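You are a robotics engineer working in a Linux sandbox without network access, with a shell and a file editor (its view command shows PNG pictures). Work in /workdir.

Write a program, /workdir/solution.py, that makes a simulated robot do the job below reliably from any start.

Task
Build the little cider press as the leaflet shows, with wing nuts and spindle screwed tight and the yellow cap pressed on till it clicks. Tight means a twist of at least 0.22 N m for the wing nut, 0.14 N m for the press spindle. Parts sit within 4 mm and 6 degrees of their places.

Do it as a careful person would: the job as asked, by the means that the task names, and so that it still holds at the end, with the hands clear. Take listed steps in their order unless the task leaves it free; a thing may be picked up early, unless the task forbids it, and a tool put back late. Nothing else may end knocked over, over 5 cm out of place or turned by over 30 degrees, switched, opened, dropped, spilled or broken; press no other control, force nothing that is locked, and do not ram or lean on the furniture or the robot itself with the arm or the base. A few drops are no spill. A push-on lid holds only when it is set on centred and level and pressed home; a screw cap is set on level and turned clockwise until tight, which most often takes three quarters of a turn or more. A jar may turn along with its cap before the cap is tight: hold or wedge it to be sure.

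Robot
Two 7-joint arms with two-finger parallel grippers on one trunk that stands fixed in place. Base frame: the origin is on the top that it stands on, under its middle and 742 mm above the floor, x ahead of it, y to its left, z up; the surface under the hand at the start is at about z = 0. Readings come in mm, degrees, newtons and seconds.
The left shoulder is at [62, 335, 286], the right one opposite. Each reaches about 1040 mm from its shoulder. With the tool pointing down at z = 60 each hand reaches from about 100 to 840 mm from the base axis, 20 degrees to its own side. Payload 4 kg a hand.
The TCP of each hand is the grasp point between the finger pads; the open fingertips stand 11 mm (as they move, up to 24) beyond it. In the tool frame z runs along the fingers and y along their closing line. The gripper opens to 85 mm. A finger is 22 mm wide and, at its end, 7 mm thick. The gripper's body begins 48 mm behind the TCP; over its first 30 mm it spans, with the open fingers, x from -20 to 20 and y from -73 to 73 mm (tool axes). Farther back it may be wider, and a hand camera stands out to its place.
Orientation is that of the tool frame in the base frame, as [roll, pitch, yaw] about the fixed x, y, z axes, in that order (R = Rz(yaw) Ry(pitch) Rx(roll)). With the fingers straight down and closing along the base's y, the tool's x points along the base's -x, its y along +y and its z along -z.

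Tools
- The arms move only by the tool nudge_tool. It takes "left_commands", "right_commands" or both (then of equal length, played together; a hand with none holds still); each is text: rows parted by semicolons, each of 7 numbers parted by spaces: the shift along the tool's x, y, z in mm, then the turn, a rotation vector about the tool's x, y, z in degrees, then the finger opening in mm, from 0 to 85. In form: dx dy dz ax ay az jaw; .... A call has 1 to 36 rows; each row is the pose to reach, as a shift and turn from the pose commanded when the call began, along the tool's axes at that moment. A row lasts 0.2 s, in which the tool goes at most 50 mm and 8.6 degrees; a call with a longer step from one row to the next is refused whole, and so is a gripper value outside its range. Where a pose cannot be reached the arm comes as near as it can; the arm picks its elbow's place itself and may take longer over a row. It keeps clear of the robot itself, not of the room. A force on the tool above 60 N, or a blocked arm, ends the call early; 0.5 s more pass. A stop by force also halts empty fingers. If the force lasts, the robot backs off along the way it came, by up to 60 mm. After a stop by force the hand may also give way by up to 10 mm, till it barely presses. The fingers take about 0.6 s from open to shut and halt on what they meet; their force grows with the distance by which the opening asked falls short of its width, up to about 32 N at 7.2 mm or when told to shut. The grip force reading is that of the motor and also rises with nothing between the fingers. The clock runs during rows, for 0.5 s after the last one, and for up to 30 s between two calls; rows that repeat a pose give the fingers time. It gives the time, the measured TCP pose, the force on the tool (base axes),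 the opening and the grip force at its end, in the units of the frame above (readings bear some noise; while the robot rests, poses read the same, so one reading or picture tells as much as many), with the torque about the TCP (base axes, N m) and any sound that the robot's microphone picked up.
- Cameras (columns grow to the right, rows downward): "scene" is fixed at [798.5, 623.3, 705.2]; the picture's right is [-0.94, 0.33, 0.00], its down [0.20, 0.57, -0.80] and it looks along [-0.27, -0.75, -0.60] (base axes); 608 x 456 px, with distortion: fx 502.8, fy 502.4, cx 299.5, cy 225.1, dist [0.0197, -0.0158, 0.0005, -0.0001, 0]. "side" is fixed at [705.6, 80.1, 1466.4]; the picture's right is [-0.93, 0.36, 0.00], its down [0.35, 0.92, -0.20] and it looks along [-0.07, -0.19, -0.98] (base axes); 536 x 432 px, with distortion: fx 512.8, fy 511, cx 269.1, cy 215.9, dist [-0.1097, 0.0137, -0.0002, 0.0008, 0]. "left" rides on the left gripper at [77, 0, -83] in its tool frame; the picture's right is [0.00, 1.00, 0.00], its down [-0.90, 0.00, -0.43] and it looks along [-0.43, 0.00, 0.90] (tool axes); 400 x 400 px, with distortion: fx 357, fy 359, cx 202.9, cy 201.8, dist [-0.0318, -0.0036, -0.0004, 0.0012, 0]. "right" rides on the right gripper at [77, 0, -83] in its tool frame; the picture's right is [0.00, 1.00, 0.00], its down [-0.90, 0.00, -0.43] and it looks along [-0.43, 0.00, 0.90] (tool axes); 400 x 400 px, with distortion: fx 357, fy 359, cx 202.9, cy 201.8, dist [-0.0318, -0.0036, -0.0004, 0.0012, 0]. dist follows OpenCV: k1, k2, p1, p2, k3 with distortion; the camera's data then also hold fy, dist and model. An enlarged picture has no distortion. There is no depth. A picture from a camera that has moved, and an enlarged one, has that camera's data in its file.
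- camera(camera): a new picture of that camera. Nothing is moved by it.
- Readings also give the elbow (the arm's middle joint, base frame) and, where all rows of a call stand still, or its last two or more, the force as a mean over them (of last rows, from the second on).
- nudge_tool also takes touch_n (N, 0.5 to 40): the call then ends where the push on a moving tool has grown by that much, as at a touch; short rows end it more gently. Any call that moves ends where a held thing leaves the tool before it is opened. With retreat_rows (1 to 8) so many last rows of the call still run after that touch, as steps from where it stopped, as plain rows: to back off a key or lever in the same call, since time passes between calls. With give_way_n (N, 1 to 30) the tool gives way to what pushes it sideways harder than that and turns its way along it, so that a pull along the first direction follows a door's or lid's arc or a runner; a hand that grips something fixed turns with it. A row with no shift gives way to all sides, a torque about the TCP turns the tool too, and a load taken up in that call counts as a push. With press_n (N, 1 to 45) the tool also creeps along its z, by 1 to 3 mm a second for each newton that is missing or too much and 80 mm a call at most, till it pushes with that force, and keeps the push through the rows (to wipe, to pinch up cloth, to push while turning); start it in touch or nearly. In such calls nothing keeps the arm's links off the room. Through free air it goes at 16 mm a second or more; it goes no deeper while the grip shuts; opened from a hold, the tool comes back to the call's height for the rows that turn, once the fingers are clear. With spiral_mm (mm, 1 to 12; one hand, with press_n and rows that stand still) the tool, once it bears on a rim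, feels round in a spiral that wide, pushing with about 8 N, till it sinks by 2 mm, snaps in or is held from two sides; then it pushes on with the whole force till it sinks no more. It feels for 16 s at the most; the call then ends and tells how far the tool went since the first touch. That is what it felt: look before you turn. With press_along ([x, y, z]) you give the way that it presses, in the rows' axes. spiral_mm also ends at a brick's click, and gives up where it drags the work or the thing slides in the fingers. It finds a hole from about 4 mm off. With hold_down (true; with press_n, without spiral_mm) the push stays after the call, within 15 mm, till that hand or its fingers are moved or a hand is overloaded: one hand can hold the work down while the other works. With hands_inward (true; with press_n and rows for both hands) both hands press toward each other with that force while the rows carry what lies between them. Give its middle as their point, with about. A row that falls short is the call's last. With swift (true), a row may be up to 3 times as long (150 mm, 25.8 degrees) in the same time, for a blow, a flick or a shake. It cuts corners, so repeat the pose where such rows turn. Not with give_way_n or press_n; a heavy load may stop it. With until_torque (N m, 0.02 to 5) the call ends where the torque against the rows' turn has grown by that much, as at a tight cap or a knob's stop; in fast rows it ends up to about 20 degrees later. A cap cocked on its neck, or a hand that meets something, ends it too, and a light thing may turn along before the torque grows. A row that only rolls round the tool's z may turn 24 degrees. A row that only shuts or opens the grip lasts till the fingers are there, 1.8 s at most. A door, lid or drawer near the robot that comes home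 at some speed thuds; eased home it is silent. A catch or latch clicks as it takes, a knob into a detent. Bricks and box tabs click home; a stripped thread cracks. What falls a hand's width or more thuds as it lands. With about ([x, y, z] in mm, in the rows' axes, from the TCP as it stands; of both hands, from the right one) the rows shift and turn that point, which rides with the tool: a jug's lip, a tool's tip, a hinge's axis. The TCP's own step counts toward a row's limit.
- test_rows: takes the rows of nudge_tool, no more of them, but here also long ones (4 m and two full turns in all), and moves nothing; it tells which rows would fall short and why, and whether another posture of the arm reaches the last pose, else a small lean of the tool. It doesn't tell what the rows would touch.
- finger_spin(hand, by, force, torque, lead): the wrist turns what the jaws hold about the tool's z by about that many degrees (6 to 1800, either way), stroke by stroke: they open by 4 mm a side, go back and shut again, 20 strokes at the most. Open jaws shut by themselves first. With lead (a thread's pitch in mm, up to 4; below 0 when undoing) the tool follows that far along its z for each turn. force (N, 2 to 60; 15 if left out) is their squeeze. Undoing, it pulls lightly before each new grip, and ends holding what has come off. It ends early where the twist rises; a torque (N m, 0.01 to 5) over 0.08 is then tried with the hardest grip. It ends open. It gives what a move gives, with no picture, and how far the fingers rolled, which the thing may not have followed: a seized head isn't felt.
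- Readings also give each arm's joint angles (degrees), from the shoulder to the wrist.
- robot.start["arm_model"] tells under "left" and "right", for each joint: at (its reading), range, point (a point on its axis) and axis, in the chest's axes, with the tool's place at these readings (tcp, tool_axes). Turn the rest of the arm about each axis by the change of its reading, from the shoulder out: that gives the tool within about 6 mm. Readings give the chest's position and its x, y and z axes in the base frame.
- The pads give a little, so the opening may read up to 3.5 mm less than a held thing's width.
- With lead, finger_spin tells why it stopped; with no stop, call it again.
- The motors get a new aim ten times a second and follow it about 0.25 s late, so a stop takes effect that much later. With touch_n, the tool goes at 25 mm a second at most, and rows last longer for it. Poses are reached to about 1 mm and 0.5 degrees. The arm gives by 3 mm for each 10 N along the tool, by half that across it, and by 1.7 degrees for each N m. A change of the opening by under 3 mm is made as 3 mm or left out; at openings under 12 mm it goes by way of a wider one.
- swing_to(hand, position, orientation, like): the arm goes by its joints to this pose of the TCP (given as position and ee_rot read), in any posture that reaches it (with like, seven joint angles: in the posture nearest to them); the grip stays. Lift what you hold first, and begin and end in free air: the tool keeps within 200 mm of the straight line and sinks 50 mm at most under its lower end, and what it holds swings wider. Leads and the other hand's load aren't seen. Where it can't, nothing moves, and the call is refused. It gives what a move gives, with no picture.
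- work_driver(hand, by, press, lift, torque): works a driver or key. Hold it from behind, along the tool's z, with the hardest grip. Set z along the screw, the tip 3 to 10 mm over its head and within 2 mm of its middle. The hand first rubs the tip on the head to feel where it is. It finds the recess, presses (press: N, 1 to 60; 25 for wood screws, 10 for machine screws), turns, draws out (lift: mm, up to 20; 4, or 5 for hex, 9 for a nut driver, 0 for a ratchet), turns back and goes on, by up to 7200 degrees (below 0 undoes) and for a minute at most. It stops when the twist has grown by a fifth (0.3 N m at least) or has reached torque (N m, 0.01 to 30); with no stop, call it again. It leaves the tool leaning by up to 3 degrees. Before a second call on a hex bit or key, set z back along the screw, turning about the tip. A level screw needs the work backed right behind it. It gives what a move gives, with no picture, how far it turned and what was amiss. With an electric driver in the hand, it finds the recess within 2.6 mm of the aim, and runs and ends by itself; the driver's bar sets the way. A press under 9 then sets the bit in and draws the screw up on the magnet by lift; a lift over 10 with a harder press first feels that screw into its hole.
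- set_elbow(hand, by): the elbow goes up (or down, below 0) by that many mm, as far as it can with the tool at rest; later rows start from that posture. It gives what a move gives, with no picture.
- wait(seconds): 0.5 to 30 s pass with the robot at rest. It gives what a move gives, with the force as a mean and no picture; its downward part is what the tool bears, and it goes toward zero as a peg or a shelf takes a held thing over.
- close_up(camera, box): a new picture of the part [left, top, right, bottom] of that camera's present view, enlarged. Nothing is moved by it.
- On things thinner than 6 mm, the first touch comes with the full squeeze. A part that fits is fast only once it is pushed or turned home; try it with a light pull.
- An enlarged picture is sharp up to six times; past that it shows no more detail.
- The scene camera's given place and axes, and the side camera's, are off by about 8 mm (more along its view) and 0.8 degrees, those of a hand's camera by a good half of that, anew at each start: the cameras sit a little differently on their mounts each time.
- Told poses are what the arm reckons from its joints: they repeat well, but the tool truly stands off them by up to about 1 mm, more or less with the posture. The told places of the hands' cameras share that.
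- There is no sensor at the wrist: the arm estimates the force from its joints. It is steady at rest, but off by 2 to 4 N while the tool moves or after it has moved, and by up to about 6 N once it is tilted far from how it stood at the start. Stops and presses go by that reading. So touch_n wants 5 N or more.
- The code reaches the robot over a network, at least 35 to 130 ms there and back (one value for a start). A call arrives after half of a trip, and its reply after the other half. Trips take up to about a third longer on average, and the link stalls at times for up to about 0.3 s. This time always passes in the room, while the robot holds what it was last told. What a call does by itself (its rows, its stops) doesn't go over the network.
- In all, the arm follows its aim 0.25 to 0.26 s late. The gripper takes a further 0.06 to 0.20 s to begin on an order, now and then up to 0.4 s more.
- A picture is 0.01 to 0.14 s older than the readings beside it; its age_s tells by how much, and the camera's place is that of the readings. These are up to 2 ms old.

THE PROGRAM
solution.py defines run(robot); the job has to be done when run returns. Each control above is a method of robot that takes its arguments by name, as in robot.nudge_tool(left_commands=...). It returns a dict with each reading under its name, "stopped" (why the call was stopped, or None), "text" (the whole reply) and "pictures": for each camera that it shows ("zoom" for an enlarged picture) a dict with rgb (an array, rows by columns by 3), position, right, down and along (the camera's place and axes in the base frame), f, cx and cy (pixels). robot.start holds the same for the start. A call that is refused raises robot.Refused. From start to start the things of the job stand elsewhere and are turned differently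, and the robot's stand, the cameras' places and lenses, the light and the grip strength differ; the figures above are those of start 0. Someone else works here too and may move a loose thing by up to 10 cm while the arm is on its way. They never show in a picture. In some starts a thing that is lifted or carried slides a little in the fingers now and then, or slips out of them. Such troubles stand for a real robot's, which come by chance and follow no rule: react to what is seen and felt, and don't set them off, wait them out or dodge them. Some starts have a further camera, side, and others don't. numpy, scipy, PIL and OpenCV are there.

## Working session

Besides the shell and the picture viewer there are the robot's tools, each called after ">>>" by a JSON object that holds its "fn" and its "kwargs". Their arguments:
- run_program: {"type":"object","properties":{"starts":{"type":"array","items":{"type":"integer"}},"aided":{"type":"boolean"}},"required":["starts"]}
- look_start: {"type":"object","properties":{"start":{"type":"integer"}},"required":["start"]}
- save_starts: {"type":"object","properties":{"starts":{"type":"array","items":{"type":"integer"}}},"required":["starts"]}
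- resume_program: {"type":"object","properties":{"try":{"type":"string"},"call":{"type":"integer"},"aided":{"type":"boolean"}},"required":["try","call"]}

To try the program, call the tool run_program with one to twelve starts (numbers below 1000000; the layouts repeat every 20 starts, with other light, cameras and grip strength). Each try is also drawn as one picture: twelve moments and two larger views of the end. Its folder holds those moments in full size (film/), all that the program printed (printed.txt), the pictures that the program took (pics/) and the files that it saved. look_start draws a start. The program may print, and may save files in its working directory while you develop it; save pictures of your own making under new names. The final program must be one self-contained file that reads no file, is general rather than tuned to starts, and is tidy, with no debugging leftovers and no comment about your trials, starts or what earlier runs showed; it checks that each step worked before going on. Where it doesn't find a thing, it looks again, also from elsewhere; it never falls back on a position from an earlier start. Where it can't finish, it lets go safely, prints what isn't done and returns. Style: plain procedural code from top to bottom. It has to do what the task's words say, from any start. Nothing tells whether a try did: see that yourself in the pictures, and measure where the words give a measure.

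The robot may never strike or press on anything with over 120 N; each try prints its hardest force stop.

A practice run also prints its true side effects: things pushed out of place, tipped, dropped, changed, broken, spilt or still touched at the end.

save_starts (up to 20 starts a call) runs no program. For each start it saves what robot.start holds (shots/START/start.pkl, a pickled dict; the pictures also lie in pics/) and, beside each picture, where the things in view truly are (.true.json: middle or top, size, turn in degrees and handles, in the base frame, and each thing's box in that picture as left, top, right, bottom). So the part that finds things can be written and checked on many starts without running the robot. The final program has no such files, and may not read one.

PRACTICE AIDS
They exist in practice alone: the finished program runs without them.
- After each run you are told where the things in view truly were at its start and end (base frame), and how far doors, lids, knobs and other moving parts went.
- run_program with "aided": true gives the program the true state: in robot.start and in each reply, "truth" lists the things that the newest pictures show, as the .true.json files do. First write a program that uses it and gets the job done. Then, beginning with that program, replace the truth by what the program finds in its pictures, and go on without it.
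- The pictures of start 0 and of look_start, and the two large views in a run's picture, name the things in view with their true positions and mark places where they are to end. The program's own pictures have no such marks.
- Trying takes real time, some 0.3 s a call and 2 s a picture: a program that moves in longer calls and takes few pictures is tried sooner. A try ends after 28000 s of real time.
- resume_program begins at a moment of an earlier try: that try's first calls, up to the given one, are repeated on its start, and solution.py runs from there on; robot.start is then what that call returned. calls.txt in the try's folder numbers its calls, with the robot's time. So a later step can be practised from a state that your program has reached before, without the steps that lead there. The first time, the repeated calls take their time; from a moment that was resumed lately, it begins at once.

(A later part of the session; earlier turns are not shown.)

```bash
cd /workdir; cat > solution.py <<'E'
def run(robot):
    for box in ([400,110,608,266],[400,200,608,356],[420,110,520,210],[480,130,580,230],[508,170,608,270],[385,160,485,260],[440,190,540,290],[490,220,590,320],[400,220,500,320],[440,250,540,350],
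                [270,190,400,300],[270,280,400,420],[190,125,330,230]):
        r=robot.close_up(camera='scene',box=box)
    print(r['text'])
    print({k:(v.shape if k=='rgb' else v) for k,v in r['pictures']['zoom'].items()})
    print([m for m in dir(robot)])
E
```

```text
(no output)
```

>>> {"fn": "run_program", "kwargs": {"starts": [0], "aided": true}}

```text
start 0: the program ran to its end; ended at 1 s after 13 calls; force stops 0; side effects: none; picture: runs/002_start0/film.png
truly, at the start (base frame, mm): oak stave middle [627.0, -530.0, 65.0], turned 90.0 degrees; oak stave middle [627.0, -484.0, 65.0], turned 90.0 degrees; oak stave middle [627.0, -438.0, 65.0], turned 90.0 degrees; oak stave middle [627.0, -392.0, 65.0], turned 90.0 degrees; oak stave middle [627.0, -346.0, 65.0], turned 90.0 degrees; oak stave middle [559.0, -530.0, 65.0], turned 90.0 degrees; oak stave middle [559.0, -484.0, 65.0], turned 90.0 degrees; oak stave middle [559.0, -438.0, 65.0], turned 90.0 degrees; oak stave middle [559.0, -392.0, 65.0], turned 90.0 degrees; oak stave middle [559.0, -346.0, 65.0], turned 90.0 degrees; steel hoop middle [430.0, -435.0, 24.0], turned 90.0 degrees; pressing plate middle [410.0, 85.0, 41.0], turned 90.0 degrees; pressing block middle [395.0, 220.0, 40.0], turned 90.0 degrees; cross beam middle [615.0, -145.0, 22.0], turned 90.0 degrees; press handle middle [515.0, 115.0, 19.0], turned 90.0 degrees; wing nut middle [605.0, 130.0, 24.0], turned 90.0 degrees
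truly, at the end (base frame, mm): oak stave middle [627.0, -530.0, 65.0], turned 90.0 degrees; oak stave middle [627.0, -484.0, 65.0], turned 90.0 degrees; oak stave middle [627.0, -438.0, 65.0], turned 90.0 degrees; oak stave middle [627.0, -392.0, 65.0], turned 90.0 degrees; oak stave middle [627.0, -346.0, 65.0], turned 90.0 degrees; oak stave middle [559.0, -530.0, 65.0], turned 90.0 degrees; oak stave middle [559.0, -484.0, 65.0], turned 90.0 degrees; oak stave middle [559.0, -438.0, 65.0], turned 90.0 degrees; oak stave middle [559.0, -392.0, 65.0], turned 90.0 degrees; oak stave middle [559.0, -346.0, 65.0], turned 90.0 degrees; steel hoop middle [430.0, -435.0, 24.0], turned 90.0 degrees; pressing plate middle [410.0, 85.0, 41.0], turned 90.0 degrees; pressing block middle [395.0, 220.0, 40.0], turned 90.0 degrees; cross beam middle [615.0, -145.0, 22.0], turned 90.0 degrees; press handle middle [515.0, 115.0, 19.0], turned 90.0 degrees; wing nut middle [605.0, 130.0, 24.0], turned 90.0 degrees
4.33 times; it has an f, cx and cy of its own
{'position': array([798.5, 623.3, 705.2]), 'right': array([-0.9422,  0.3349,  0.    ]), 'down': array([ 0.2023,  0.5692, -0.7969]), 'along': array([-0.2669, -0.7509, -0.6041]), 'f': 2175.5, 'cx': 474.5, 'cy': 433.1, 'age_s': 0.082, 'rgb': (454, 608, 3)}
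['Refused', '__class__', '__delattr__', '__dict__', '__dir__', '__doc__', '__eq__', '__firstlineno__', '__format__', '__ge__', '__getattr__', '__getattribute__', '__getstate__', '__gt__', '__hash__', '__init__', '__init_subclass__', '__le__', '__lt__', '__module__', '__ne__', '__new__', '__reduce__', '__reduce_ex__', '__repr__', '__setattr__', '__sizeof__', '__static_attributes__', '__str__', '__subclasshook__', '__weakref__', '_answer', '_n', 'start']
```

```bash
cd /workdir; ls -R runs | head -80; cat runs/002_start0/calls.txt
```

```text
runs:
002_start0

runs/002_start0:
calls.txt
film
film.png
pics
printed.txt
solution.py

runs/002_start0/film:
00_0s.png
01_0s.png
02_0s.png
03_0s.png
04_0s.png
05_0s.png
06_1s.png
07_1s.png
08_1s.png
09_1s.png
10_1s.png
11_1s.png

runs/002_start0/pics:
000_left.json
000_left.png
000_right.json
000_right.png
000_scene.json
000_scene.png
000_side.json
000_side.png
001_zoom.json
001_zoom.png
002_zoom.json
002_zoom.png
003_zoom.json
003_zoom.png
004_zoom.json
004_zoom.png
005_zoom.json
005_zoom.png
006_zoom.json
006_zoom.png
007_zoom.json
007_zoom.png
008_zoom.json
008_zoom.png
009_zoom.json
009_zoom.png
010_zoom.json
010_zoom.png
011_zoom.json
011_zoom.png
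012_zoom.json
012_zoom.png
013_zoom.json
013_zoom.png
1 0.1 s close_up
2 0.1 s close_up
3 0.2 s close_up
4 0.3 s close_up
5 0.4 s close_up
6 0.5 s close_up
7 0.6 s close_up
8 0.7 s close_up
9 0.8 s close_up
10 0.9 s close_up
11 0.9 s close_up
12 1.1 s close_up
13 1.1 s close_up
```

```bash
cd /workdir; cat > dev/mont.py <<'E'
import sys
from PIL import Image, ImageDraw
def mont(files,out,cols=3,size=None):
    ims=[Image.open(f).convert('RGB') for f in files]
    if size: ims=[i.resize((size,int(size*i.height/i.width)),Image.LANCZOS) for i in ims]
    w=max(i.width for i in ims);h=max(i.height for i in ims)
    rows=(len(ims)+cols-1)//cols
    W=Image.new('RGB',(w*cols,h*rows))
    for k,i in enumerate(ims):
        ImageDraw.Draw(i).text((3,3),files[k].split('/')[-1],fill=(0,255,255))
        W.paste(i,((k%cols)*w,(k//cols)*h))
    W.save(out)
if __name__=='__main__':
    mont(sys.argv[4:],sys.argv[1],int(sys.argv[2]),int(sys.argv[3]) or None)
E
python3 dev/mont.py dev/m.png 3 0 runs/002_start0/pics/00[3-9]_zoom.png runs/002_start0/pics/010_zoom.png;python3 dev/mont.py dev/m2.png 3 0  runs/002_start0/pics/01[1-3]_zoom.png
```

```text
(no output)
```

View /workdir/dev/m.png

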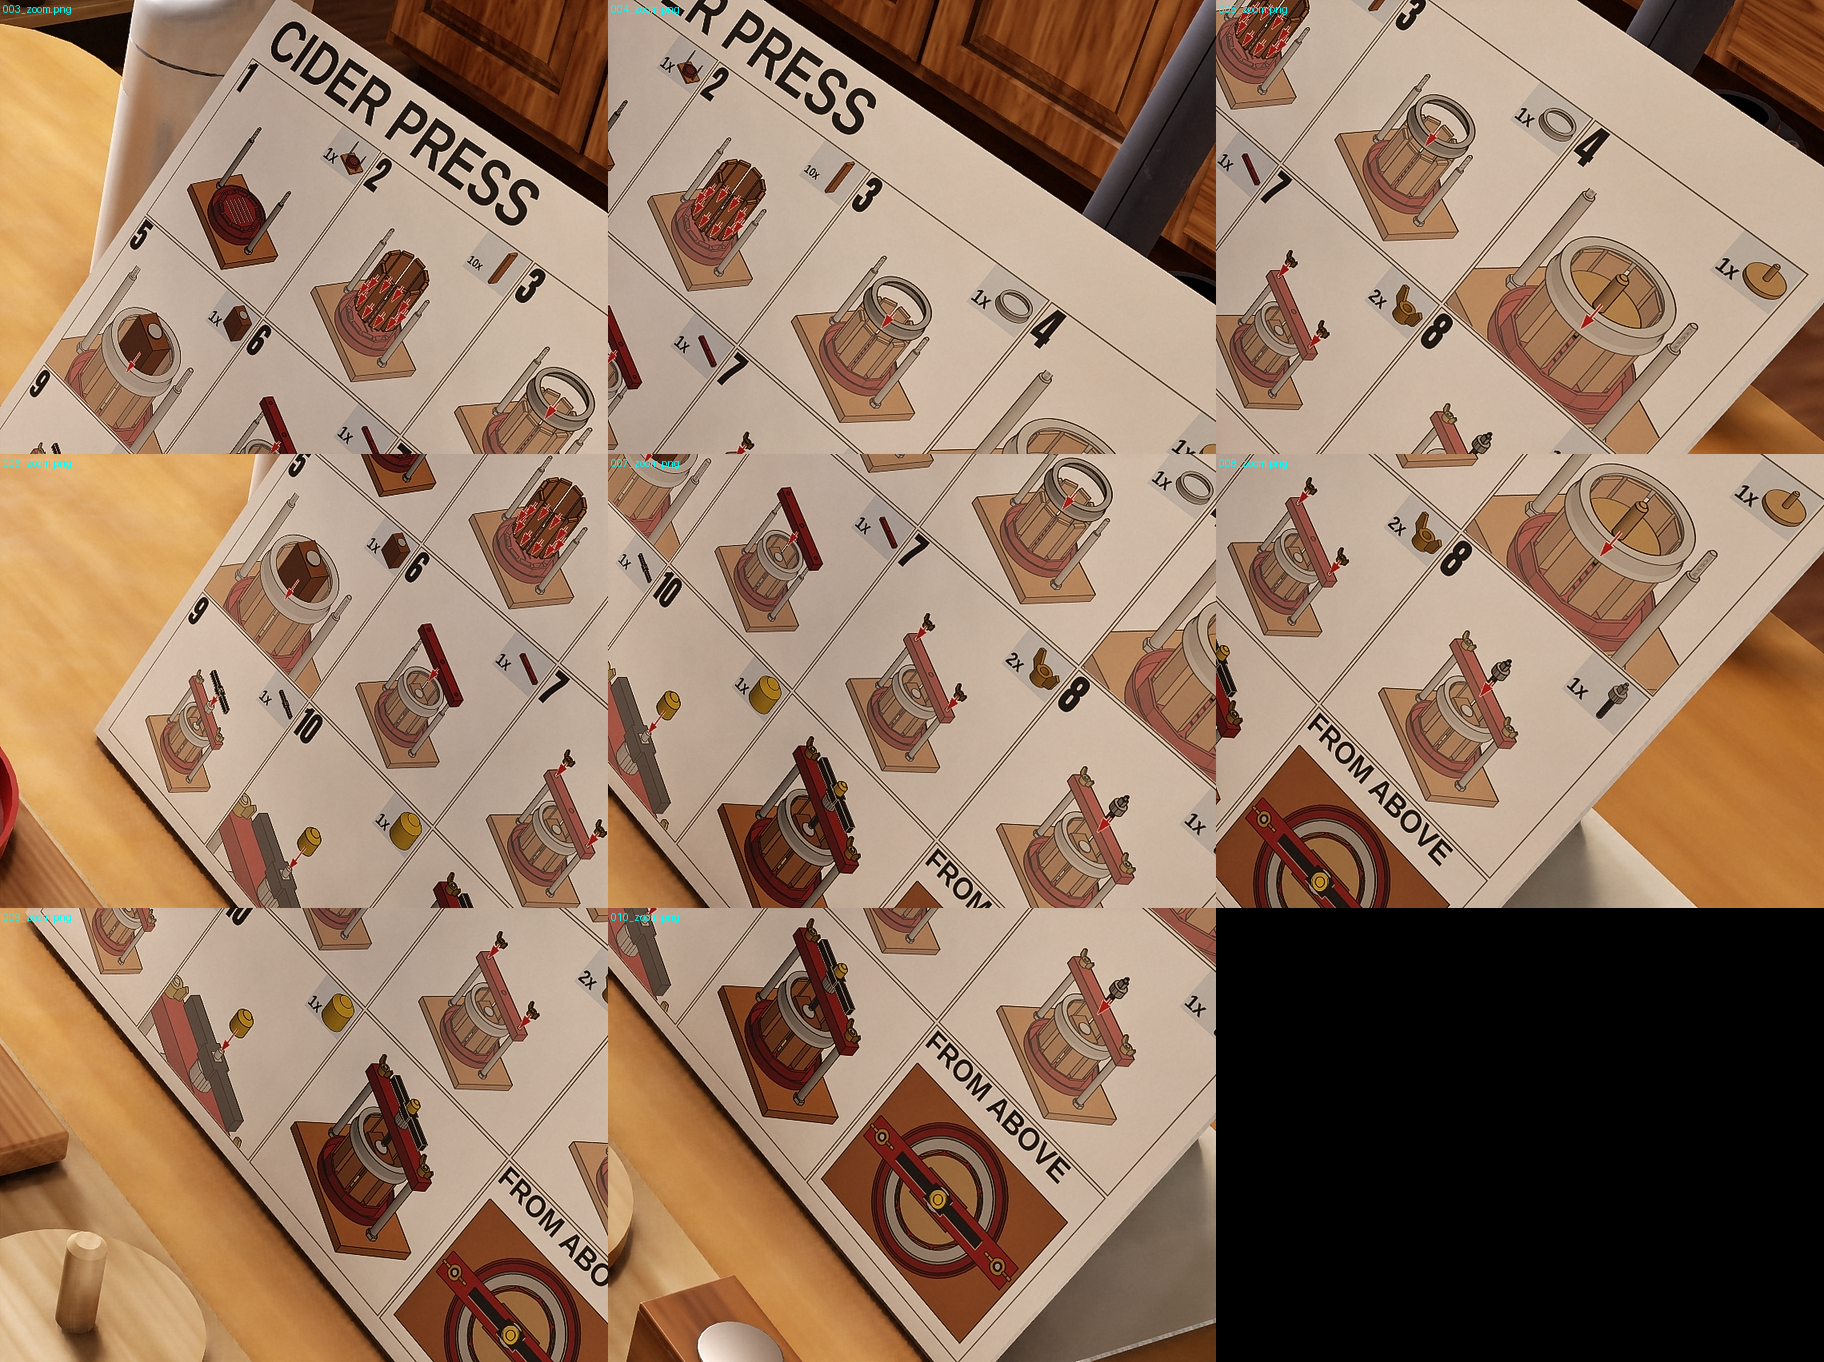

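View /workdir/dev/m2.png

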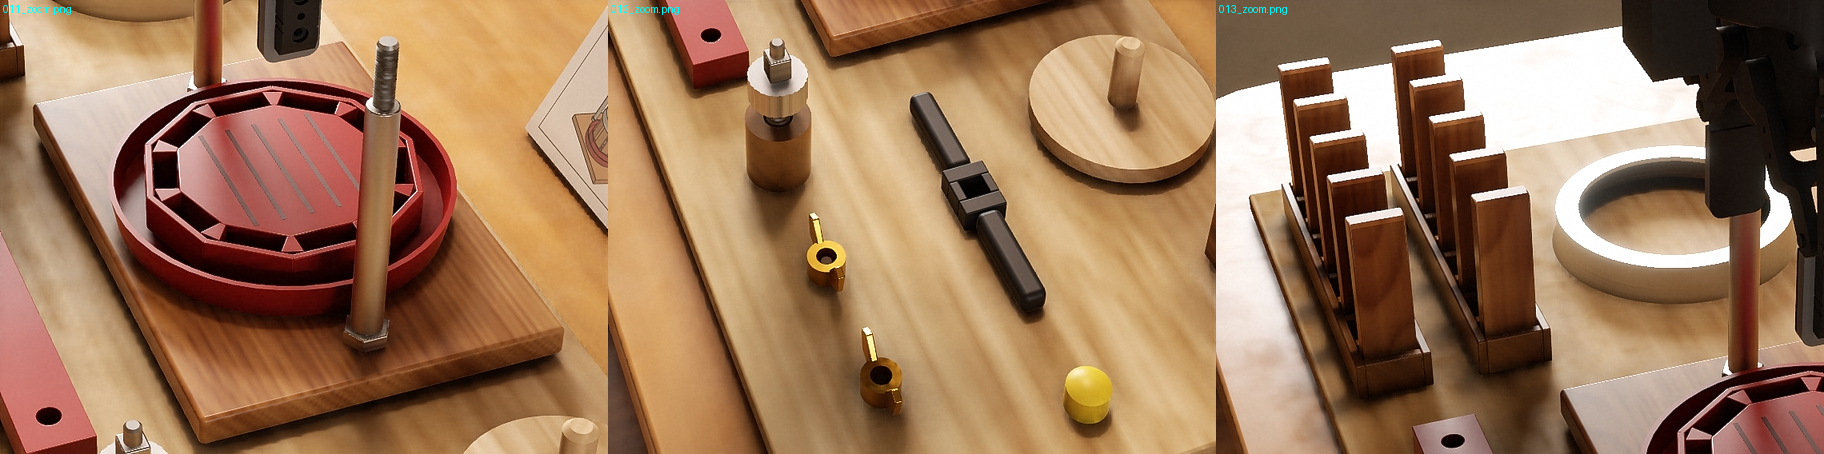

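```bash
cd /workdir
cat > dev/lib0.py <<'E'
import numpy as np, pickle
from scipy.spatial.transform import Rotation as Rot
S={}
def down(yaw,tilt=0):
    return (Rot.from_euler('z',yaw,degrees=True)*Rot.from_euler('x',180,degrees=True)*Rot.from_euler('y',tilt,degrees=True)).as_matrix()
def pose(h):
    return np.array(S['r'][h+'_position'],float), Rot.from_euler('xyz',S['r'][h+'_ee_rot'],degrees=True).as_matrix()
def note(r):
    S['r']={**S.get('r',{}),**r}
    return r
def yaw_of(R): return np.degrees(np.arctan2(R[1,0],R[0,0]))
def go(robot,h,p,R,jaw,step=40,turn=None,**kw):
    p0,R0=pose(h); p=np.array(p,float)
    rv=Rot.from_matrix(R0.T@R).as_rotvec(degrees=True)
    n=int(max(1,np.ceil(np.linalg.norm(p-p0)/step),np.ceil(np.linalg.norm(rv)/8)))
    d=R0.T@(p-p0)
    rows=';'.join(' '.join('%.2f'%v for v in [*(d*k/n),*(rv*k/n),jaw]) for k in range(1,n+1))
    r=note(robot.nudge_tool(**{h+'_commands':rows},**kw))
    q,Q=pose(h)
    print('go',h,np.round(p,1),'err',np.round(q-p,1),np.round(Rot.from_matrix(Q@R.T).as_rotvec(degrees=True),2),'j',r[h+'_joint angles'],'F',r[h+'_contact_force'],'w',r[h+'_width'],'t',r['time_s'],r['stopped'],list(r.get('pictures',{})))
    return r
SHOTS=[]
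def shot(robot,h,box=None,tag=''):
    if box is None: r=robot.camera(camera=h); pic=r['pictures'][h]
    else: r=robot.close_up(camera=h,box=box); pic=r['pictures']['zoom']
    hh=h if h in('left','right') else 'left'
    SHOTS.append(dict(pic,tag=tag,hand=h,pose=pose(hh)))
    pickle.dump(SHOTS,open('shots.pkl','wb'))
    return r
E
cat > dev/e1.py <<'E'
import time
def run(robot):
    note(robot.start)
    t=time.time()
    r=go(robot,'left',[543,150,320],down(180),85); print(r['text']); print(r.keys(),time.time()-t)
    go(robot,'right',[480,-145,290],down(180),85)
    r=shot(robot,'right'); print(r['text'],r.keys(),time.time()-t)
    r=shot(robot,'right',[0,0,400,400]); print(r['text'],time.time()-t)
    for yaw in (225,270,315,360,405,450):
        go(robot,'right',[480,-145,250],down(yaw),85)
        shot(robot,'right',[0,0,400,400],tag=f'base{yaw}')
    print(time.time()-t)
E
cat dev/lib0.py dev/e1.py > solution.py
```

```text
(no output)
```

>>> {"fn": "run_program", "kwargs": {"starts": [0]}}

```text
start 0: the program ran to its end; ended at 16 s after 16 calls; force stops 0; side effects: none; picture: runs/003_start0/film.png
truly, at the start (base frame, mm): oak stave middle [627.0, -530.0, 65.0], turned 90.0 degrees; oak stave middle [627.0, -484.0, 65.0], turned 90.0 degrees; oak stave middle [627.0, -438.0, 65.0], turned 90.0 degrees; oak stave middle [627.0, -392.0, 65.0], turned 90.0 degrees; oak stave middle [627.0, -346.0, 65.0], turned 90.0 degrees; oak stave middle [559.0, -530.0, 65.0], turned 90.0 degrees; oak stave middle [559.0, -484.0, 65.0], turned 90.0 degrees; oak stave middle [559.0, -438.0, 65.0], turned 90.0 degrees; oak stave middle [559.0, -392.0, 65.0], turned 90.0 degrees; oak stave middle [559.0, -346.0, 65.0], turned 90.0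 degrees; steel hoop middle [430.0, -435.0, 24.0], turned 90.0 degrees; pressing plate middle [410.0, 85.0, 41.0], turned 90.0 degrees; pressing block middle [395.0, 220.0, 40.0], turned 90.0 degrees; cross beam middle [615.0, -145.0, 22.0], turned 90.0 degrees; press handle middle [515.0, 115.0, 19.0], turned 90.0 degrees; wing nut middle [605.0, 130.0, 24.0], turned 90.0 degrees
truly, at the end (base frame, mm): oak stave middle [627.0, -530.0, 65.0], turned 90.0 degrees; oak stave middle [627.0, -484.0, 65.0], turned 90.0 degrees; oak stave middle [627.0, -438.0, 65.0], turned 90.0 degrees; oak stave middle [627.0, -392.0, 65.0], turned 90.0 degrees; oak stave middle [627.0, -346.0, 65.0], turned 90.0 degrees; oak stave middle [559.0, -530.0, 65.0], turned 90.0 degrees; oak stave middle [559.0, -484.0, 65.0], turned 90.0 degrees; oak stave middle [559.0, -438.0, 65.0], turned 90.0 degrees; oak stave middle [559.0, -392.0, 65.0], turned 90.0 degrees; oak stave middle [559.0, -346.0, 65.0], turned 90.0 degrees; steel hoop middle [430.0, -435.0, 24.0], turned 90.0 degrees; pressing plate middle [410.0, 85.0, 41.0], turned 90.0 degrees; pressing block middle [395.0, 220.0, 40.0], turned 90.0 degrees; cross beam middle [615.0, -145.0, 22.0], turned 90.0 degrees; press handle middle [515.0, 115.0, 19.0], turned 90.0 degrees; wing nut middle [605.0, 130.0, 24.0], turned 90.0 degrees
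65.6, 8.8, 85.7, 153.2] F [-0.4, -1.9, 1.0] w 85.1 t 1.5 None []
time_s: 1.5
left_position: [542.8, 149.9, 320.1]
left_ee_rot: [-179.9, 0.1, -180.0]
left_contact_force: [-0.4, -1.9, 1.0]
left_ft_torque: [0.19, -0.25, -0.13]
left_width: 85.1
left_grasp_force: 0.0
left_joint angles: [10.4, 29.9, -18.0, 65.6, 8.8, 85.7, 153.2]
left_elbow: [266.1, 298.1, 652.1]
right_position: [492.7, -348.5, 268.5]
right_ee_rot: [-180.0, 0.1, -179.9]
right_contact_force: [0.0, 0.0, 0.1]
right_ft_torque: [0.01, 0.0, 0.0]
right_width: 85.1
right_grasp_force: 0.0
right_joint angles: [39.9, 28.2, 65.2, 92.2, -26.3, 76.5, -150.9]
right_elbow: [223.1, -205.9, 654.2]
left joints allow a turn about the tool's z of: [30.0, -360.0]
chest position: [0.1, -0.2, 285.9]
chest axes: [[1.0, 0.0001, 0.0], [-0.0001, 1.0, 0.0], [0.0, 0.0, 1.0]]
dict_keys(['stopped', 'text', 'time_s', 'left_position', 'left_ee_rot', 'left_contact_force', 'left_ft_torque', 'left_width', 'left_grasp_force', 'left_joint angles', 'left_elbow', 'right_position', 'right_ee_rot', 'right_contact_force', 'right_ft_torque', 'right_width', 'right_grasp_force', 'right_joint angles', 'right_elbow', "left joints allow a turn about the tool's z of", 'chest position', 'chest axes', 'pictures']) 1.5495452880859375
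go right [ 480. -145.  290.] err [ 0.8 -1.1  0.4] [-0.  -0.1 -0. ] j [66.8, 36.6, 77.3, 84.4, -35.7, 86.9, -170.3] F [2.6, -0.6, -0.6] w 85.1 t 4.1 None []
taken dict_keys(['stopped', 'text', 'taken', 'pictures']) 4.209805250167847
0.98 times; it has an f, cx and cy of its own 4.547222375869751
go right [ 480. -145.  250.] err [-0.5  0.8 -0.5] [ 0.07  0.35 -0.1 ] j [62.4, 33.1, 63.4, 89.2, -30.2, 76.9, -130.6] F [1.8, 0.0, -1.2] w 85.1 t 6.9 None []
go right [ 480. -145.  250.] err [ 0.1 -1.2  0.1] [-0.1 -0.2  0.2] j [57.2, 28.8, 52.2, 89.5, -23.3, 73.1, -91.5] F [1.2, -1.3, -0.8] w 85.1 t 8.8 None []
go right [ 480. -145.  250.] err [-0.7  1.1 -0.1] [-0.07 -0.21 -0.1 ] j [50.4, 25.9, 39.9, 89.2, -17.1, 71.0, -52.9] F [1.5, 0.4, -1.2] w 85.1 t 10.6 None []
go right [ 480. -145.  250.] err [0.6 0.  0. ] [-0.1  0.1  0.1] j [43.6, 24.7, 29.6, 88.4, -12.5, 70.4, -11.9] F [0.9, 0.2, -0.3] w 85.1 t 12.5 None []
go right [ 480. -145.  250.] err [-0.1  0.3  0.3] [0. 0. 0.] j [36.1, 23.4, 18.3, 88.4, -7.7, 69.4, 28.5] F [2.5, 1.2, -0.7] w 85.1 t 14.3 None []
go right [ 480. -145.  250.] err [-0.1  0.1  0.2] [-0.  -0.1 -0.2] j [29.8, 23.0, 9.0, 88.3, -3.8, 68.9, 69.6] F [1.3, -0.7, -0.8] w 85.1 t 16.2 None []
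17.285634517669678
```

```bash
cd /workdir; ls runs/003_start0 runs/003_start0/pics; python3 dev/mont.py dev/m.png 4 0 runs/003_start0/pics/00[1-9]_*.png
```

```text
runs/003_start0:
calls.txt
film
film.png
pics
printed.txt
shots.pkl
solution.py

runs/003_start0/pics:
000_left.json
000_left.png
000_right.json
000_right.png
000_scene.json
000_scene.png
000_side.json
000_side.png
003_right.json
003_right.png
004_zoom.json
004_zoom.png
007_zoom.json
007_zoom.png
009_zoom.json
009_zoom.png
011_zoom.json
011_zoom.png
014_zoom.json
014_zoom.png
016_zoom.json
016_zoom.png
018_zoom.json
018_zoom.png
```

View /workdir/dev/m.png

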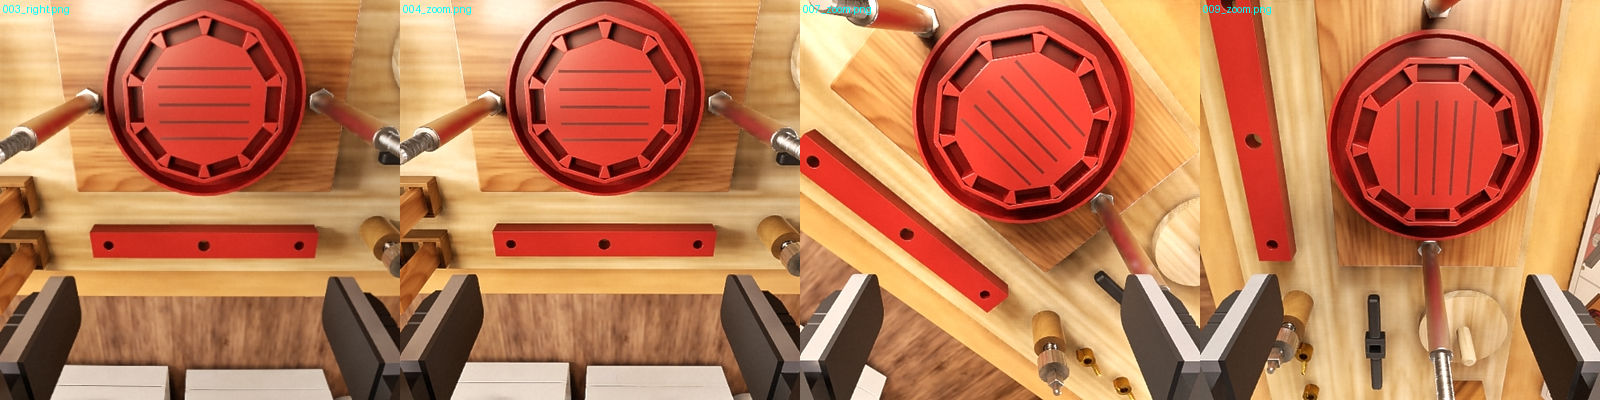

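View /workdir/runs/003_start0/film.png

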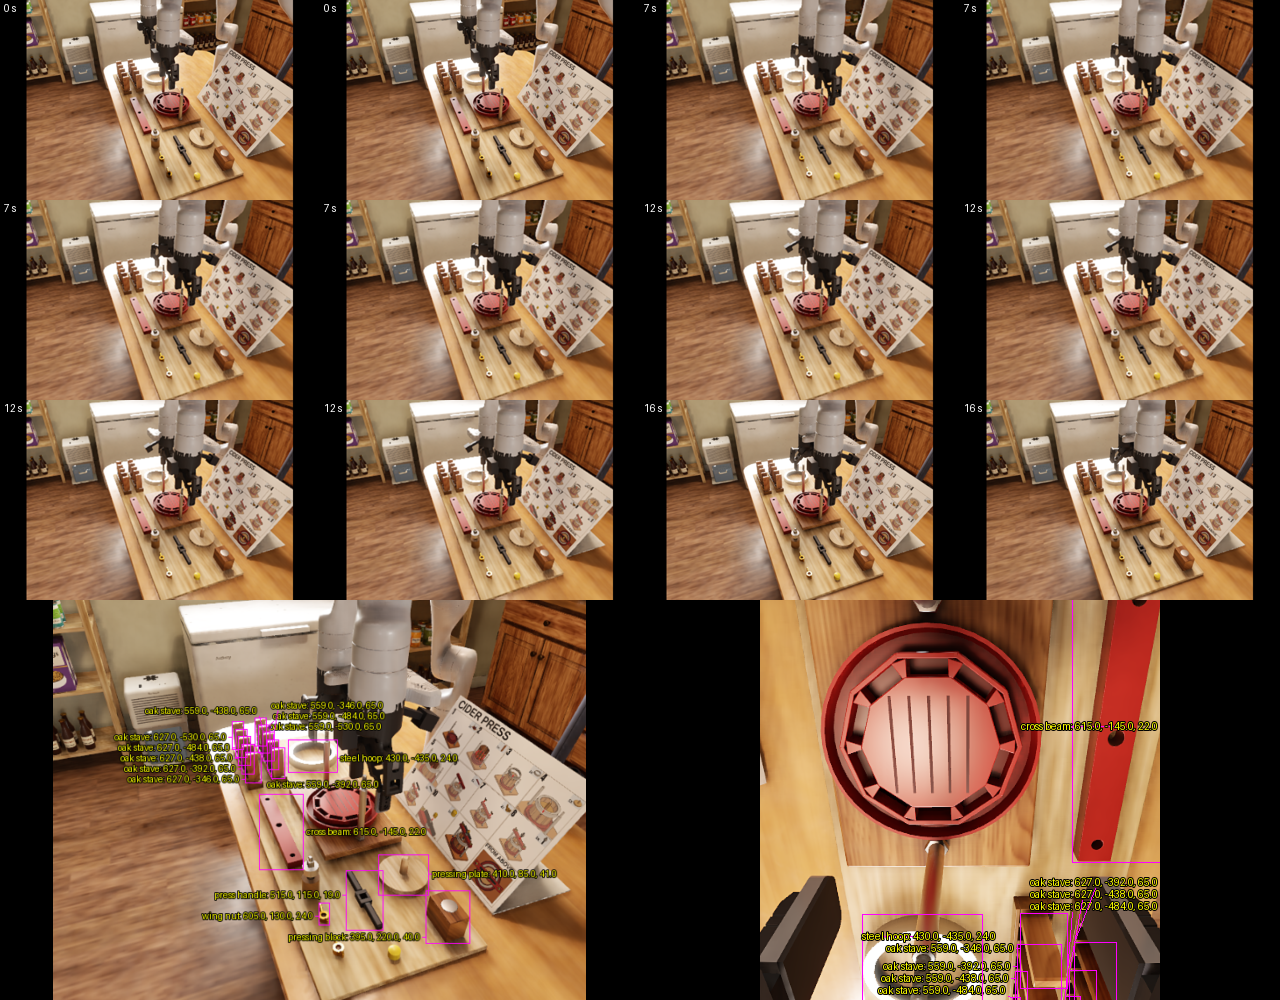

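```bash
cd /workdir; python3 - <<'E'
import pickle,numpy as np
S=pickle.load(open('runs/003_start0/shots.pkl','rb'))
for s in S:
    p,R=s['pose']
    print(np.round(R.T@(s['position']-p),2),np.round(R.T@s['right'],4),np.round(R.T@s['along'],4),s['f'],s['cx'],s['cy'],s.get('fy'),s['rgb'].shape)
E
cat >> dev/lib0.py <<'E'
CP=np.array([76.6,0,-83.0]); CA=np.array([-0.43,0,0.9028]); CR=np.array([0,1.,0]); CD=np.cross(CA,CR)
def zoom_at(robot,h,pt,rad,tag=''):
    p,R=pose(h); v=R.T@(np.array(pt)-p)-CP
    z=v@CA; u=202.9+357*(v@CR)/z; w=201.8+359*(v@CD)/z; s=max(34,357*rad/z); s=min(s,200)
    u=np.clip(u,s,400-s); w=np.clip(w,s,400-s)
    return shot(robot,h,[int(u-s),int(w-s),int(u-s)+int(2*s),int(w-s)+int(2*s)],tag)
def aim(robot,h,pt,yaw,dist,tilt=0,jaw=85):
    R=down(yaw,tilt); p=np.array(pt)-R@(CP+dist*CA)
    return go(robot,h,p,R,jaw)
E
cat > dev/e2.py <<'E'
def run(robot):
    note(robot.start)
    go(robot,'left',[543,250,340],down(180),85)
    B=[452,-145,50]
    go(robot,'right',[490,-250,300],down(180),85)
    for yaw in (180,240,300,360,420,470):
        aim(robot,'right',B,yaw,345)
        zoom_at(robot,'right',B,85,f'base{yaw}')
        if yaw in (180,300,420): shot(robot,'right',[0,0,400,400],f'all{yaw}')
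        if yaw in (180,360):
            zoom_at(robot,'right',[452,-145+55,50],30,f'sock{yaw}')
        if yaw in (240,300):
            zoom_at(robot,'right',[452,-145+105,190],45,f'post{yaw}')
        if yaw in (420,470):
            zoom_at(robot,'right',[452,-145-105,190],45,f'postb{yaw}')
    for yaw in (450,360,270,180):
        aim(robot,'right',[430,-435,30],yaw,340)
        zoom_at(robot,'right',[430,-435,25],90,f'hoop{yaw}')
    for yaw in (180,270,360):
        aim(robot,'right',[593,-438,60],yaw,340)
        zoom_at(robot,'right',[593,-438,60],130,f'rack{yaw}')
        zoom_at(robot,'right',[559,-346,70],60,f'stave{yaw}')
    go(robot,'right',[480,-420,330],down(300),85)
    for yaw in (180,270,360,430):
        aim(robot,'left',[580,130,20],yaw,360)
        zoom_at(robot,'left',[605,130,25],30,f'nut{yaw}')
        zoom_at(robot,'left',[605,55,55],55,f'spindle{yaw}')
        zoom_at(robot,'left',[515,115,20],80,f'handle{yaw}')
        zoom_at(robot,'left',[515,250,20],30,f'cap{yaw}')
        shot(robot,'left',[0,0,400,400],f'lall{yaw}')
    for yaw in (430,360,270):
        aim(robot,'left',[420,150,30],yaw,380)
        zoom_at(robot,'left',[410,85,35],65,f'plate{yaw}')
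        zoom_at(robot,'left',[395,220,40],55,f'block{yaw}')
        shot(robot,'left',[0,0,400,400],f'lall{yaw}')
E
cat dev/lib0.py dev/e2.py > solution.py
```

```text
[ 76.56  -1.2  -83.13] [-1.2e-03  1.0e+00  3.0e-04] [-4.288e-01 -9.000e-04  9.033e-01] 357.0 202.9 201.8 359.0 (400, 400, 3)
[ 76.56  -1.2  -83.13] [-1.2e-03  1.0e+00  3.0e-04] [-4.289e-01 -8.000e-04  9.033e-01] 348.9 203.5 201.5 None (400, 400, 3)
[ 77.22  -0.97 -83.24] [-2.3e-03  1.0e+00  9.0e-04] [-0.4294 -0.0019  0.9031] 348.9 203.5 201.5 None (400, 400, 3)
[ 7.715e+01 -2.000e-02 -8.337e+01] [-2.9e-03  1.0e+00 -2.0e-04] [-0.4294 -0.001   0.9032] 348.9 203.5 201.5 None (400, 400, 3)
[ 78.14   0.64 -83.03] [-0.0023  1.0001 -0.0017] [-4.307e-01  6.000e-04  9.025e-01] 348.9 203.5 201.5 None (400, 400, 3)
[ 77.55   1.08 -83.63] [-0.0031  1.     -0.0013] [-4.313e-01 -1.000e-04  9.023e-01] 348.9 203.5 201.5 None (400, 400, 3)
[ 76.51   1.41 -83.5 ] [-3.3e-03  1.0e+00 -1.0e-04] [-0.4311 -0.0013  0.9023] 348.9 203.5 201.5 None (400, 400, 3)
[ 75.8    0.58 -83.4 ] [-2.e-03  1.e+00  3.e-04] [-0.4308 -0.0012  0.9024] 348.9 203.5 201.5 None (400, 400, 3)
```

>>> {"fn": "run_program", "kwargs": {"starts": [0]}}

```text
start 0: the program ran to its end; ended at 61 s after 77 calls; force stops 0; side effects: none; picture: runs/004_start0/film.png
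truly, at the start (base frame, mm): oak stave middle [627.0, -530.0, 65.0], turned 90.0 degrees; oak stave middle [627.0, -484.0, 65.0], turned 90.0 degrees; oak stave middle [627.0, -438.0, 65.0], turned 90.0 degrees; oak stave middle [627.0, -392.0, 65.0], turned 90.0 degrees; oak stave middle [627.0, -346.0, 65.0], turned 90.0 degrees; oak stave middle [559.0, -530.0, 65.0], turned 90.0 degrees; oak stave middle [559.0, -484.0, 65.0], turned 90.0 degrees; oak stave middle [559.0, -438.0, 65.0], turned 90.0 degrees; oak stave middle [559.0, -392.0, 65.0], turned 90.0 degrees; oak stave middle [559.0, -346.0, 65.0], turned 90.0 degrees; steel hoop middle [430.0, -435.0, 24.0], turned 90.0 degrees; pressing plate middle [410.0, 85.0, 41.0], turned 90.0 degrees; pressing block middle [395.0, 220.0, 40.0], turned 90.0 degrees; cross beam middle [615.0, -145.0, 22.0], turned 90.0 degrees; press handle middle [515.0, 115.0, 19.0], turned 90.0 degrees; wing nut middle [605.0, 130.0, 24.0], turned 90.0 degrees
truly, at the end (base frame, mm): oak stave middle [627.0, -530.0, 65.0], turned 90.0 degrees; oak stave middle [627.0, -484.0, 65.0], turned 90.0 degrees; oak stave middle [627.0, -438.0, 65.0], turned 90.0 degrees; oak stave middle [627.0, -392.0, 65.0], turned 90.0 degrees; oak stave middle [627.0, -346.0, 65.0], turned 90.0 degrees; oak stave middle [559.0, -530.0, 65.0], turned 90.0 degrees; oak stave middle [559.0, -484.0, 65.0], turned 90.0 degrees; oak stave middle [559.0, -438.0, 65.0], turned 90.0 degrees; oak stave middle [559.0, -392.0, 65.0], turned 90.0 degrees; oak stave middle [559.0, -346.0, 65.0], turned 90.0 degrees; steel hoop middle [430.0, -435.0, 24.0], turned 90.0 degrees; pressing plate middle [410.0, 85.0, 41.0], turned 90.0 degrees; pressing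 block middle [395.0, 220.0, 40.0], turned 90.0 degrees; cross beam middle [615.0, -145.0, 22.0], turned 90.0 degrees; press handle middle [515.0, 115.0, 19.0], turned 90.0 degrees; wing nut middle [605.0, 130.0, 24.0], turned 90.0 degrees
1 t 15.3 None []
go right [427.5 -77.6 278.5] err [-0.4 -0.3 -0.3] [ 0.07 -0.19  0.1 ] j [43.5, 20.0, 13.0, 87.6, -4.6, 72.8, 80.2] F [1.3, -0.6, -0.5] w 85.1 t 17.6 None []
go right [ 430.  -365.4  254. ] err [-1.3 -0.8  0.1] [ 0.3  0.4 -0.1] j [15.6, 12.4, 26.5, 103.8, -6.3, 65.7, 102.9] F [1.7, 1.2, -1.2] w 85.1 t 20.0 None []
go right [ 499.6 -435.   254. ] err [0.9 1.8 0.1] [-0.3 -0.2 -0.1] j [18.3, 26.3, 47.4, 90.2, -19.9, 72.0, 32.2] F [2.4, -0.5, 0.1] w 85.1 t 23.8 None []
go right [ 430.  -504.6  254. ] err [-0.6 -0.8  0. ] [-0.  -0.2  0. ] j [23.2, 29.2, 73.7, 98.6, -29.2, 74.5, -33.2] F [2.2, -1.3, -0.1] w 85.1 t 27.6 None []
go right [ 360.4 -435.   254. ] err [0.4 0.2 1. ] [ 0.1 -0.1  0. ] j [44.9, 43.5, 111.0, 113.1, -40.1, 86.7, -104.3] F [2.0, -1.6, -0.1] w 85.1 t 30.7 None []
go right [ 523.4 -438.   284. ] err [ 0.3  0.5 -1.7] [-0.1  0.7  0. ] j [29.3, 50.8, 94.7, 81.3, -50.8, 99.4, -123.1] F [1.7, -0.5, -0.9] w 85.1 t 32.3 None []
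go right [ 593.  -507.6  284. ] err [-0.5 -1.   0.7] [ 0.  -0.5  0.2] j [9.8, 47.2, 69.7, 61.7, -44.1, 95.3, -43.6] F [2.0, -0.1, -1.2] w 85.1 t 35.5 None []
go right [ 662.6 -438.   284. ] err [0.6 1.  0.2] [-0.1  0.3 -0.2] j [6.1, 49.6, 50.6, 43.5, -36.2, 98.0, 26.1] F [1.6, -0.3, -1.0] w 85.1 t 38.7 None []
go right [ 480. -420.  330.] err [-1.4 -1.  -1.1] [ 0.26 -0.66 -0.3 ] j [35.0, 28.4, 76.7, 85.3, -28.3, 87.6, -19.2] F [1.6, -1.0, -0.1] w 85.1 t 41.0 None []
go left [501.8 130.  262. ] err [-0.8 -0.4 -0.2] [0.1 0.  0. ] j [12.8, 27.3, -18.4, 80.7, 8.8, 73.4, 148.3] F [1.3, -0.4, 1.5] w 85.1 t 42.6 None []
go left [580.   51.8 262. ] err [0.5 0.5 0.3] [0.1 0.2 0.1] j [29.4, 41.3, 3.5, 54.1, -2.3, 84.8, 63.3] F [-0.5, 0.7, 0.6] w 85.1 t 46.0 None []
go left [658.2 130.  262. ] err [0.5 0.5 0.2] [-0.3 -0.2 -0.1] j [24.7, 48.8, 20.0, 40.7, -15.2, 91.9, -11.7] F [-1.1, -0.9, 1.6] w 85.1 t 49.5 None []
go left [606.7 203.5 262. ] err [-1.1 -1.   0.1] [ 0.03 -0.22  0.2 ] j [31.0, 38.9, 36.7, 64.4, -22.2, 83.0, -68.3] F [-0.5, -0.9, -0.4] w 85.1 t 52.4 None []
go left [449.7 231.6 290.1] err [0.1 1.5 0.9] [ 0.06 -0.13  0.1 ] j [44.0, 15.6, 39.5, 94.5, -10.2, 73.5, -72.8] F [-1.0, -1.2, 0.6] w 85.1 t 54.5 None []
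go left [506.8 150.  290.1] err [ 0.8 -0.5 -0.6] [ 0.2  0.5 -0.3] j [36.2, 25.7, 22.9, 78.0, -9.8, 78.8, -13.1] F [0.3, 0.8, 0.2] w 85.1 t 57.1 None []
go left [420.   63.2 290.1] err [-0.8 -0.6  0.3] [-0.1 -0.2 -0.1] j [38.0, 19.8, 2.1, 85.3, -0.7, 74.7, 54.3] F [-0.2, -1.3, 1.7] w 85.1 t 60.4 None []
```

```bash
cd /workdir; python3 - <<'E'
import pickle,numpy as np
from scipy.spatial.transform import Rotation as Rot
np.set_printoptions(suppress=True,precision=2,linewidth=150)
S=pickle.load(open('runs/004_start0/shots.pkl','rb'))
for h in('left','right'):
    A=[];b=[];last=None
    for s in S:
        if s['hand']!=h: continue
        p,R=s['pose']
        if last is not None and np.allclose(last,p): continue
        last=p
        C=np.array([s['right'],s['down'],s['along']]).T
        C0=np.array([[0,1,0],[-np.cos(.445),0,-np.sin(.445)],[-np.sin(.445),0,np.cos(.445)]]).T
        print(s['tag'],R.T@(s['position']-p), Rot.from_matrix(R.T@C@C0.T).as_rotvec(degrees=True),s['age_s'])
        A.append(np.c_[R,np.eye(3)[:,:2]]);b.append(s['position']-p)
    A=np.vstack(A);b=np.hstack(b);x=np.linalg.lstsq(A,b,rcond=None)[0];print(h,x,(A@x-b).reshape(-1,3).T)
print([ (i,s['tag']) for i,s in enumerate(S)])
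E
cat > dev/show.py <<'E'
import sys,pickle,numpy as np
from PIL import Image,ImageDraw
def sheet(ims,labels,out,cols,size=None):
    ims=[Image.fromarray(np.asarray(i)) for i in ims]
    if size: ims=[i.resize((size,int(size*i.height/i.width)),Image.LANCZOS) for i in ims]
    w=max(i.width for i in ims);h=max(i.height for i in ims)
    W=Image.new('RGB',(w*cols,h*((len(ims)+cols-1)//cols)))
    for k,i in enumerate(ims):
        ImageDraw.Draw(i).text((3,3),str(labels[k]),fill=(0,255,255))
        W.paste(i,((k%cols)*w,(k//cols)*h))
    W.save(out)
if __name__=='__main__':
    S=pickle.load(open(sys.argv[1]+'/shots.pkl','rb'))
    sel=[(i,s) for i,s in enumerate(S) if any(s['tag'].startswith(t) or t==str(i) for t in sys.argv[4:])]
    sheet([s['rgb'] for i,s in sel],[f"{i} {s['tag']}" for i,s in sel],'dev/m.png',int(sys.argv[2]),int(sys.argv[3]))
E
python3 dev/show.py runs/004_start0 4 0 base sock post
```

```text
nut180 [ 75.8    0.55 -83.2 ] [0.12 0.1  0.14] 0.097
nut270 [ 76.56  -0.98 -82.84] [-0.04  0.12  0.11] 0.091
nut360 [ 77.59  -0.1  -83.03] [-0.03 -0.08  0.14] 0.085
nut430 [ 77.72   0.85 -83.26] [ 0.05 -0.05  0.14] 0.079
plate430 [ 77.26   1.05 -82.66] [ 0.2  -0.1   0.13] 0.07
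plate360 [ 77.58  -0.   -83.38] [-0.12 -0.01  0.08] 0.087
plate270 [ 76.44  -1.02 -83.26] [-0.03  0.09  0.12] 0.101
left [ 76.76   0.14 -83.09   0.99   0.3 ] [[ 0.03 -0.13  0.16 -0.   -0.04  0.17 -0.18]
 [-0.1   0.1   0.07 -0.36  0.15  0.17 -0.01]
 [-0.11  0.26  0.06 -0.17  0.43 -0.28 -0.18]]
base180 [ 76.39  -1.21 -83.34] [0.06 0.06 0.1 ] 0.067
base240 [ 77.73  -1.05 -83.77] [0.01 0.11 0.16] 0.084
base300 [ 78.12   0.36 -83.13] [-0.05  0.09  0.22] 0.088
base360 [ 77.29   0.91 -83.83] [-0.05 -0.07  0.17] 0.072
base420 [ 75.97   0.77 -83.46] [ 0.01 -0.04  0.11] 0.082
base470 [ 75.42   0.21 -83.9 ] [0.11 0.04 0.19] 0.099
hoop450 [ 75.54   0.79 -83.11] [ 0.06 -0.11  0.09] 0.07
hoop360 [ 77.19   1.2  -83.43] [-0.06 -0.04  0.11] 0.091
hoop270 [ 78.1   -0.19 -83.5 ] [-0.05  0.02  0.08] 0.078
hoop180 [ 76.45  -1.15 -83.34] [0.05 0.13 0.1 ] 0.072
rack180 [ 76.62  -1.14 -82.97] [ 0.03 -0.03  0.11] 0.086
rack270 [ 77.9   -0.35 -83.1 ] [-0.04  0.08  0.13] 0.08
rack360 [ 77.27   0.97 -83.2 ] [-0.06 -0.05  0.18] 0.074
right [ 76.83   0.02 -83.39   0.41  -1.17] [[-0.03 -0.07  0.06 -0.05  0.2  -0.25 -0.35  0.05  0.2   0.03  0.2   0.03 -0.02]
 [ 0.06  0.15  0.12 -0.28 -0.05  0.09  0.13  0.01  0.1   0.01 -0.   -0.11 -0.22]
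 [ 0.06 -0.38  0.26 -0.44 -0.08 -0.51  0.29 -0.04 -0.11  0.06  0.42  0.29  0.19]]
[(0, 'base180'), (1, 'all180'), (2, 'sock180'), (3, 'base240'), (4, 'post240'), (5, 'base300'), (6, 'all300'), (7, 'post300'), (8, 'base360'), (9, 'sock360'), (10, 'base420'), (11, 'all420'), (12, 'postb420'), (13, 'base470'), (14, 'postb470'), (15, 'hoop450'), (16, 'hoop360'), (17, 'hoop270'), (18, 'hoop180'), (19, 'rack180'), (20, 'stave180'), (21, 'rack270'), (22, 'stave270'), (23, 'rack360'), (24, 'stave360'), (25, 'nut180'), (26, 'spindle180'), (27, 'handle180'), (28, 'cap180'), (29, 'lall180'), (30, 'nut270'), (31, 'spindle270'), (32, 'handle270'), (33, 'cap270'), (34, 'lall270'), (35, 'nut360'), (36, 'spindle360'), (37, 'handle360'), (38, 'cap360'), (39, 'lall360'), (40, 'nut430'), (41, 'spindle430'), (42, 'handle430'), (43, 'cap430'), (44, 'lall430'), (45, 'plate430'), (46, 'block430'), (47, 'lall430'), (48, 'plate360'), (49, 'block360'), (50, 'lall360'), (51, 'plate270'), (52, 'block270'), (53, 'lall270')]
```

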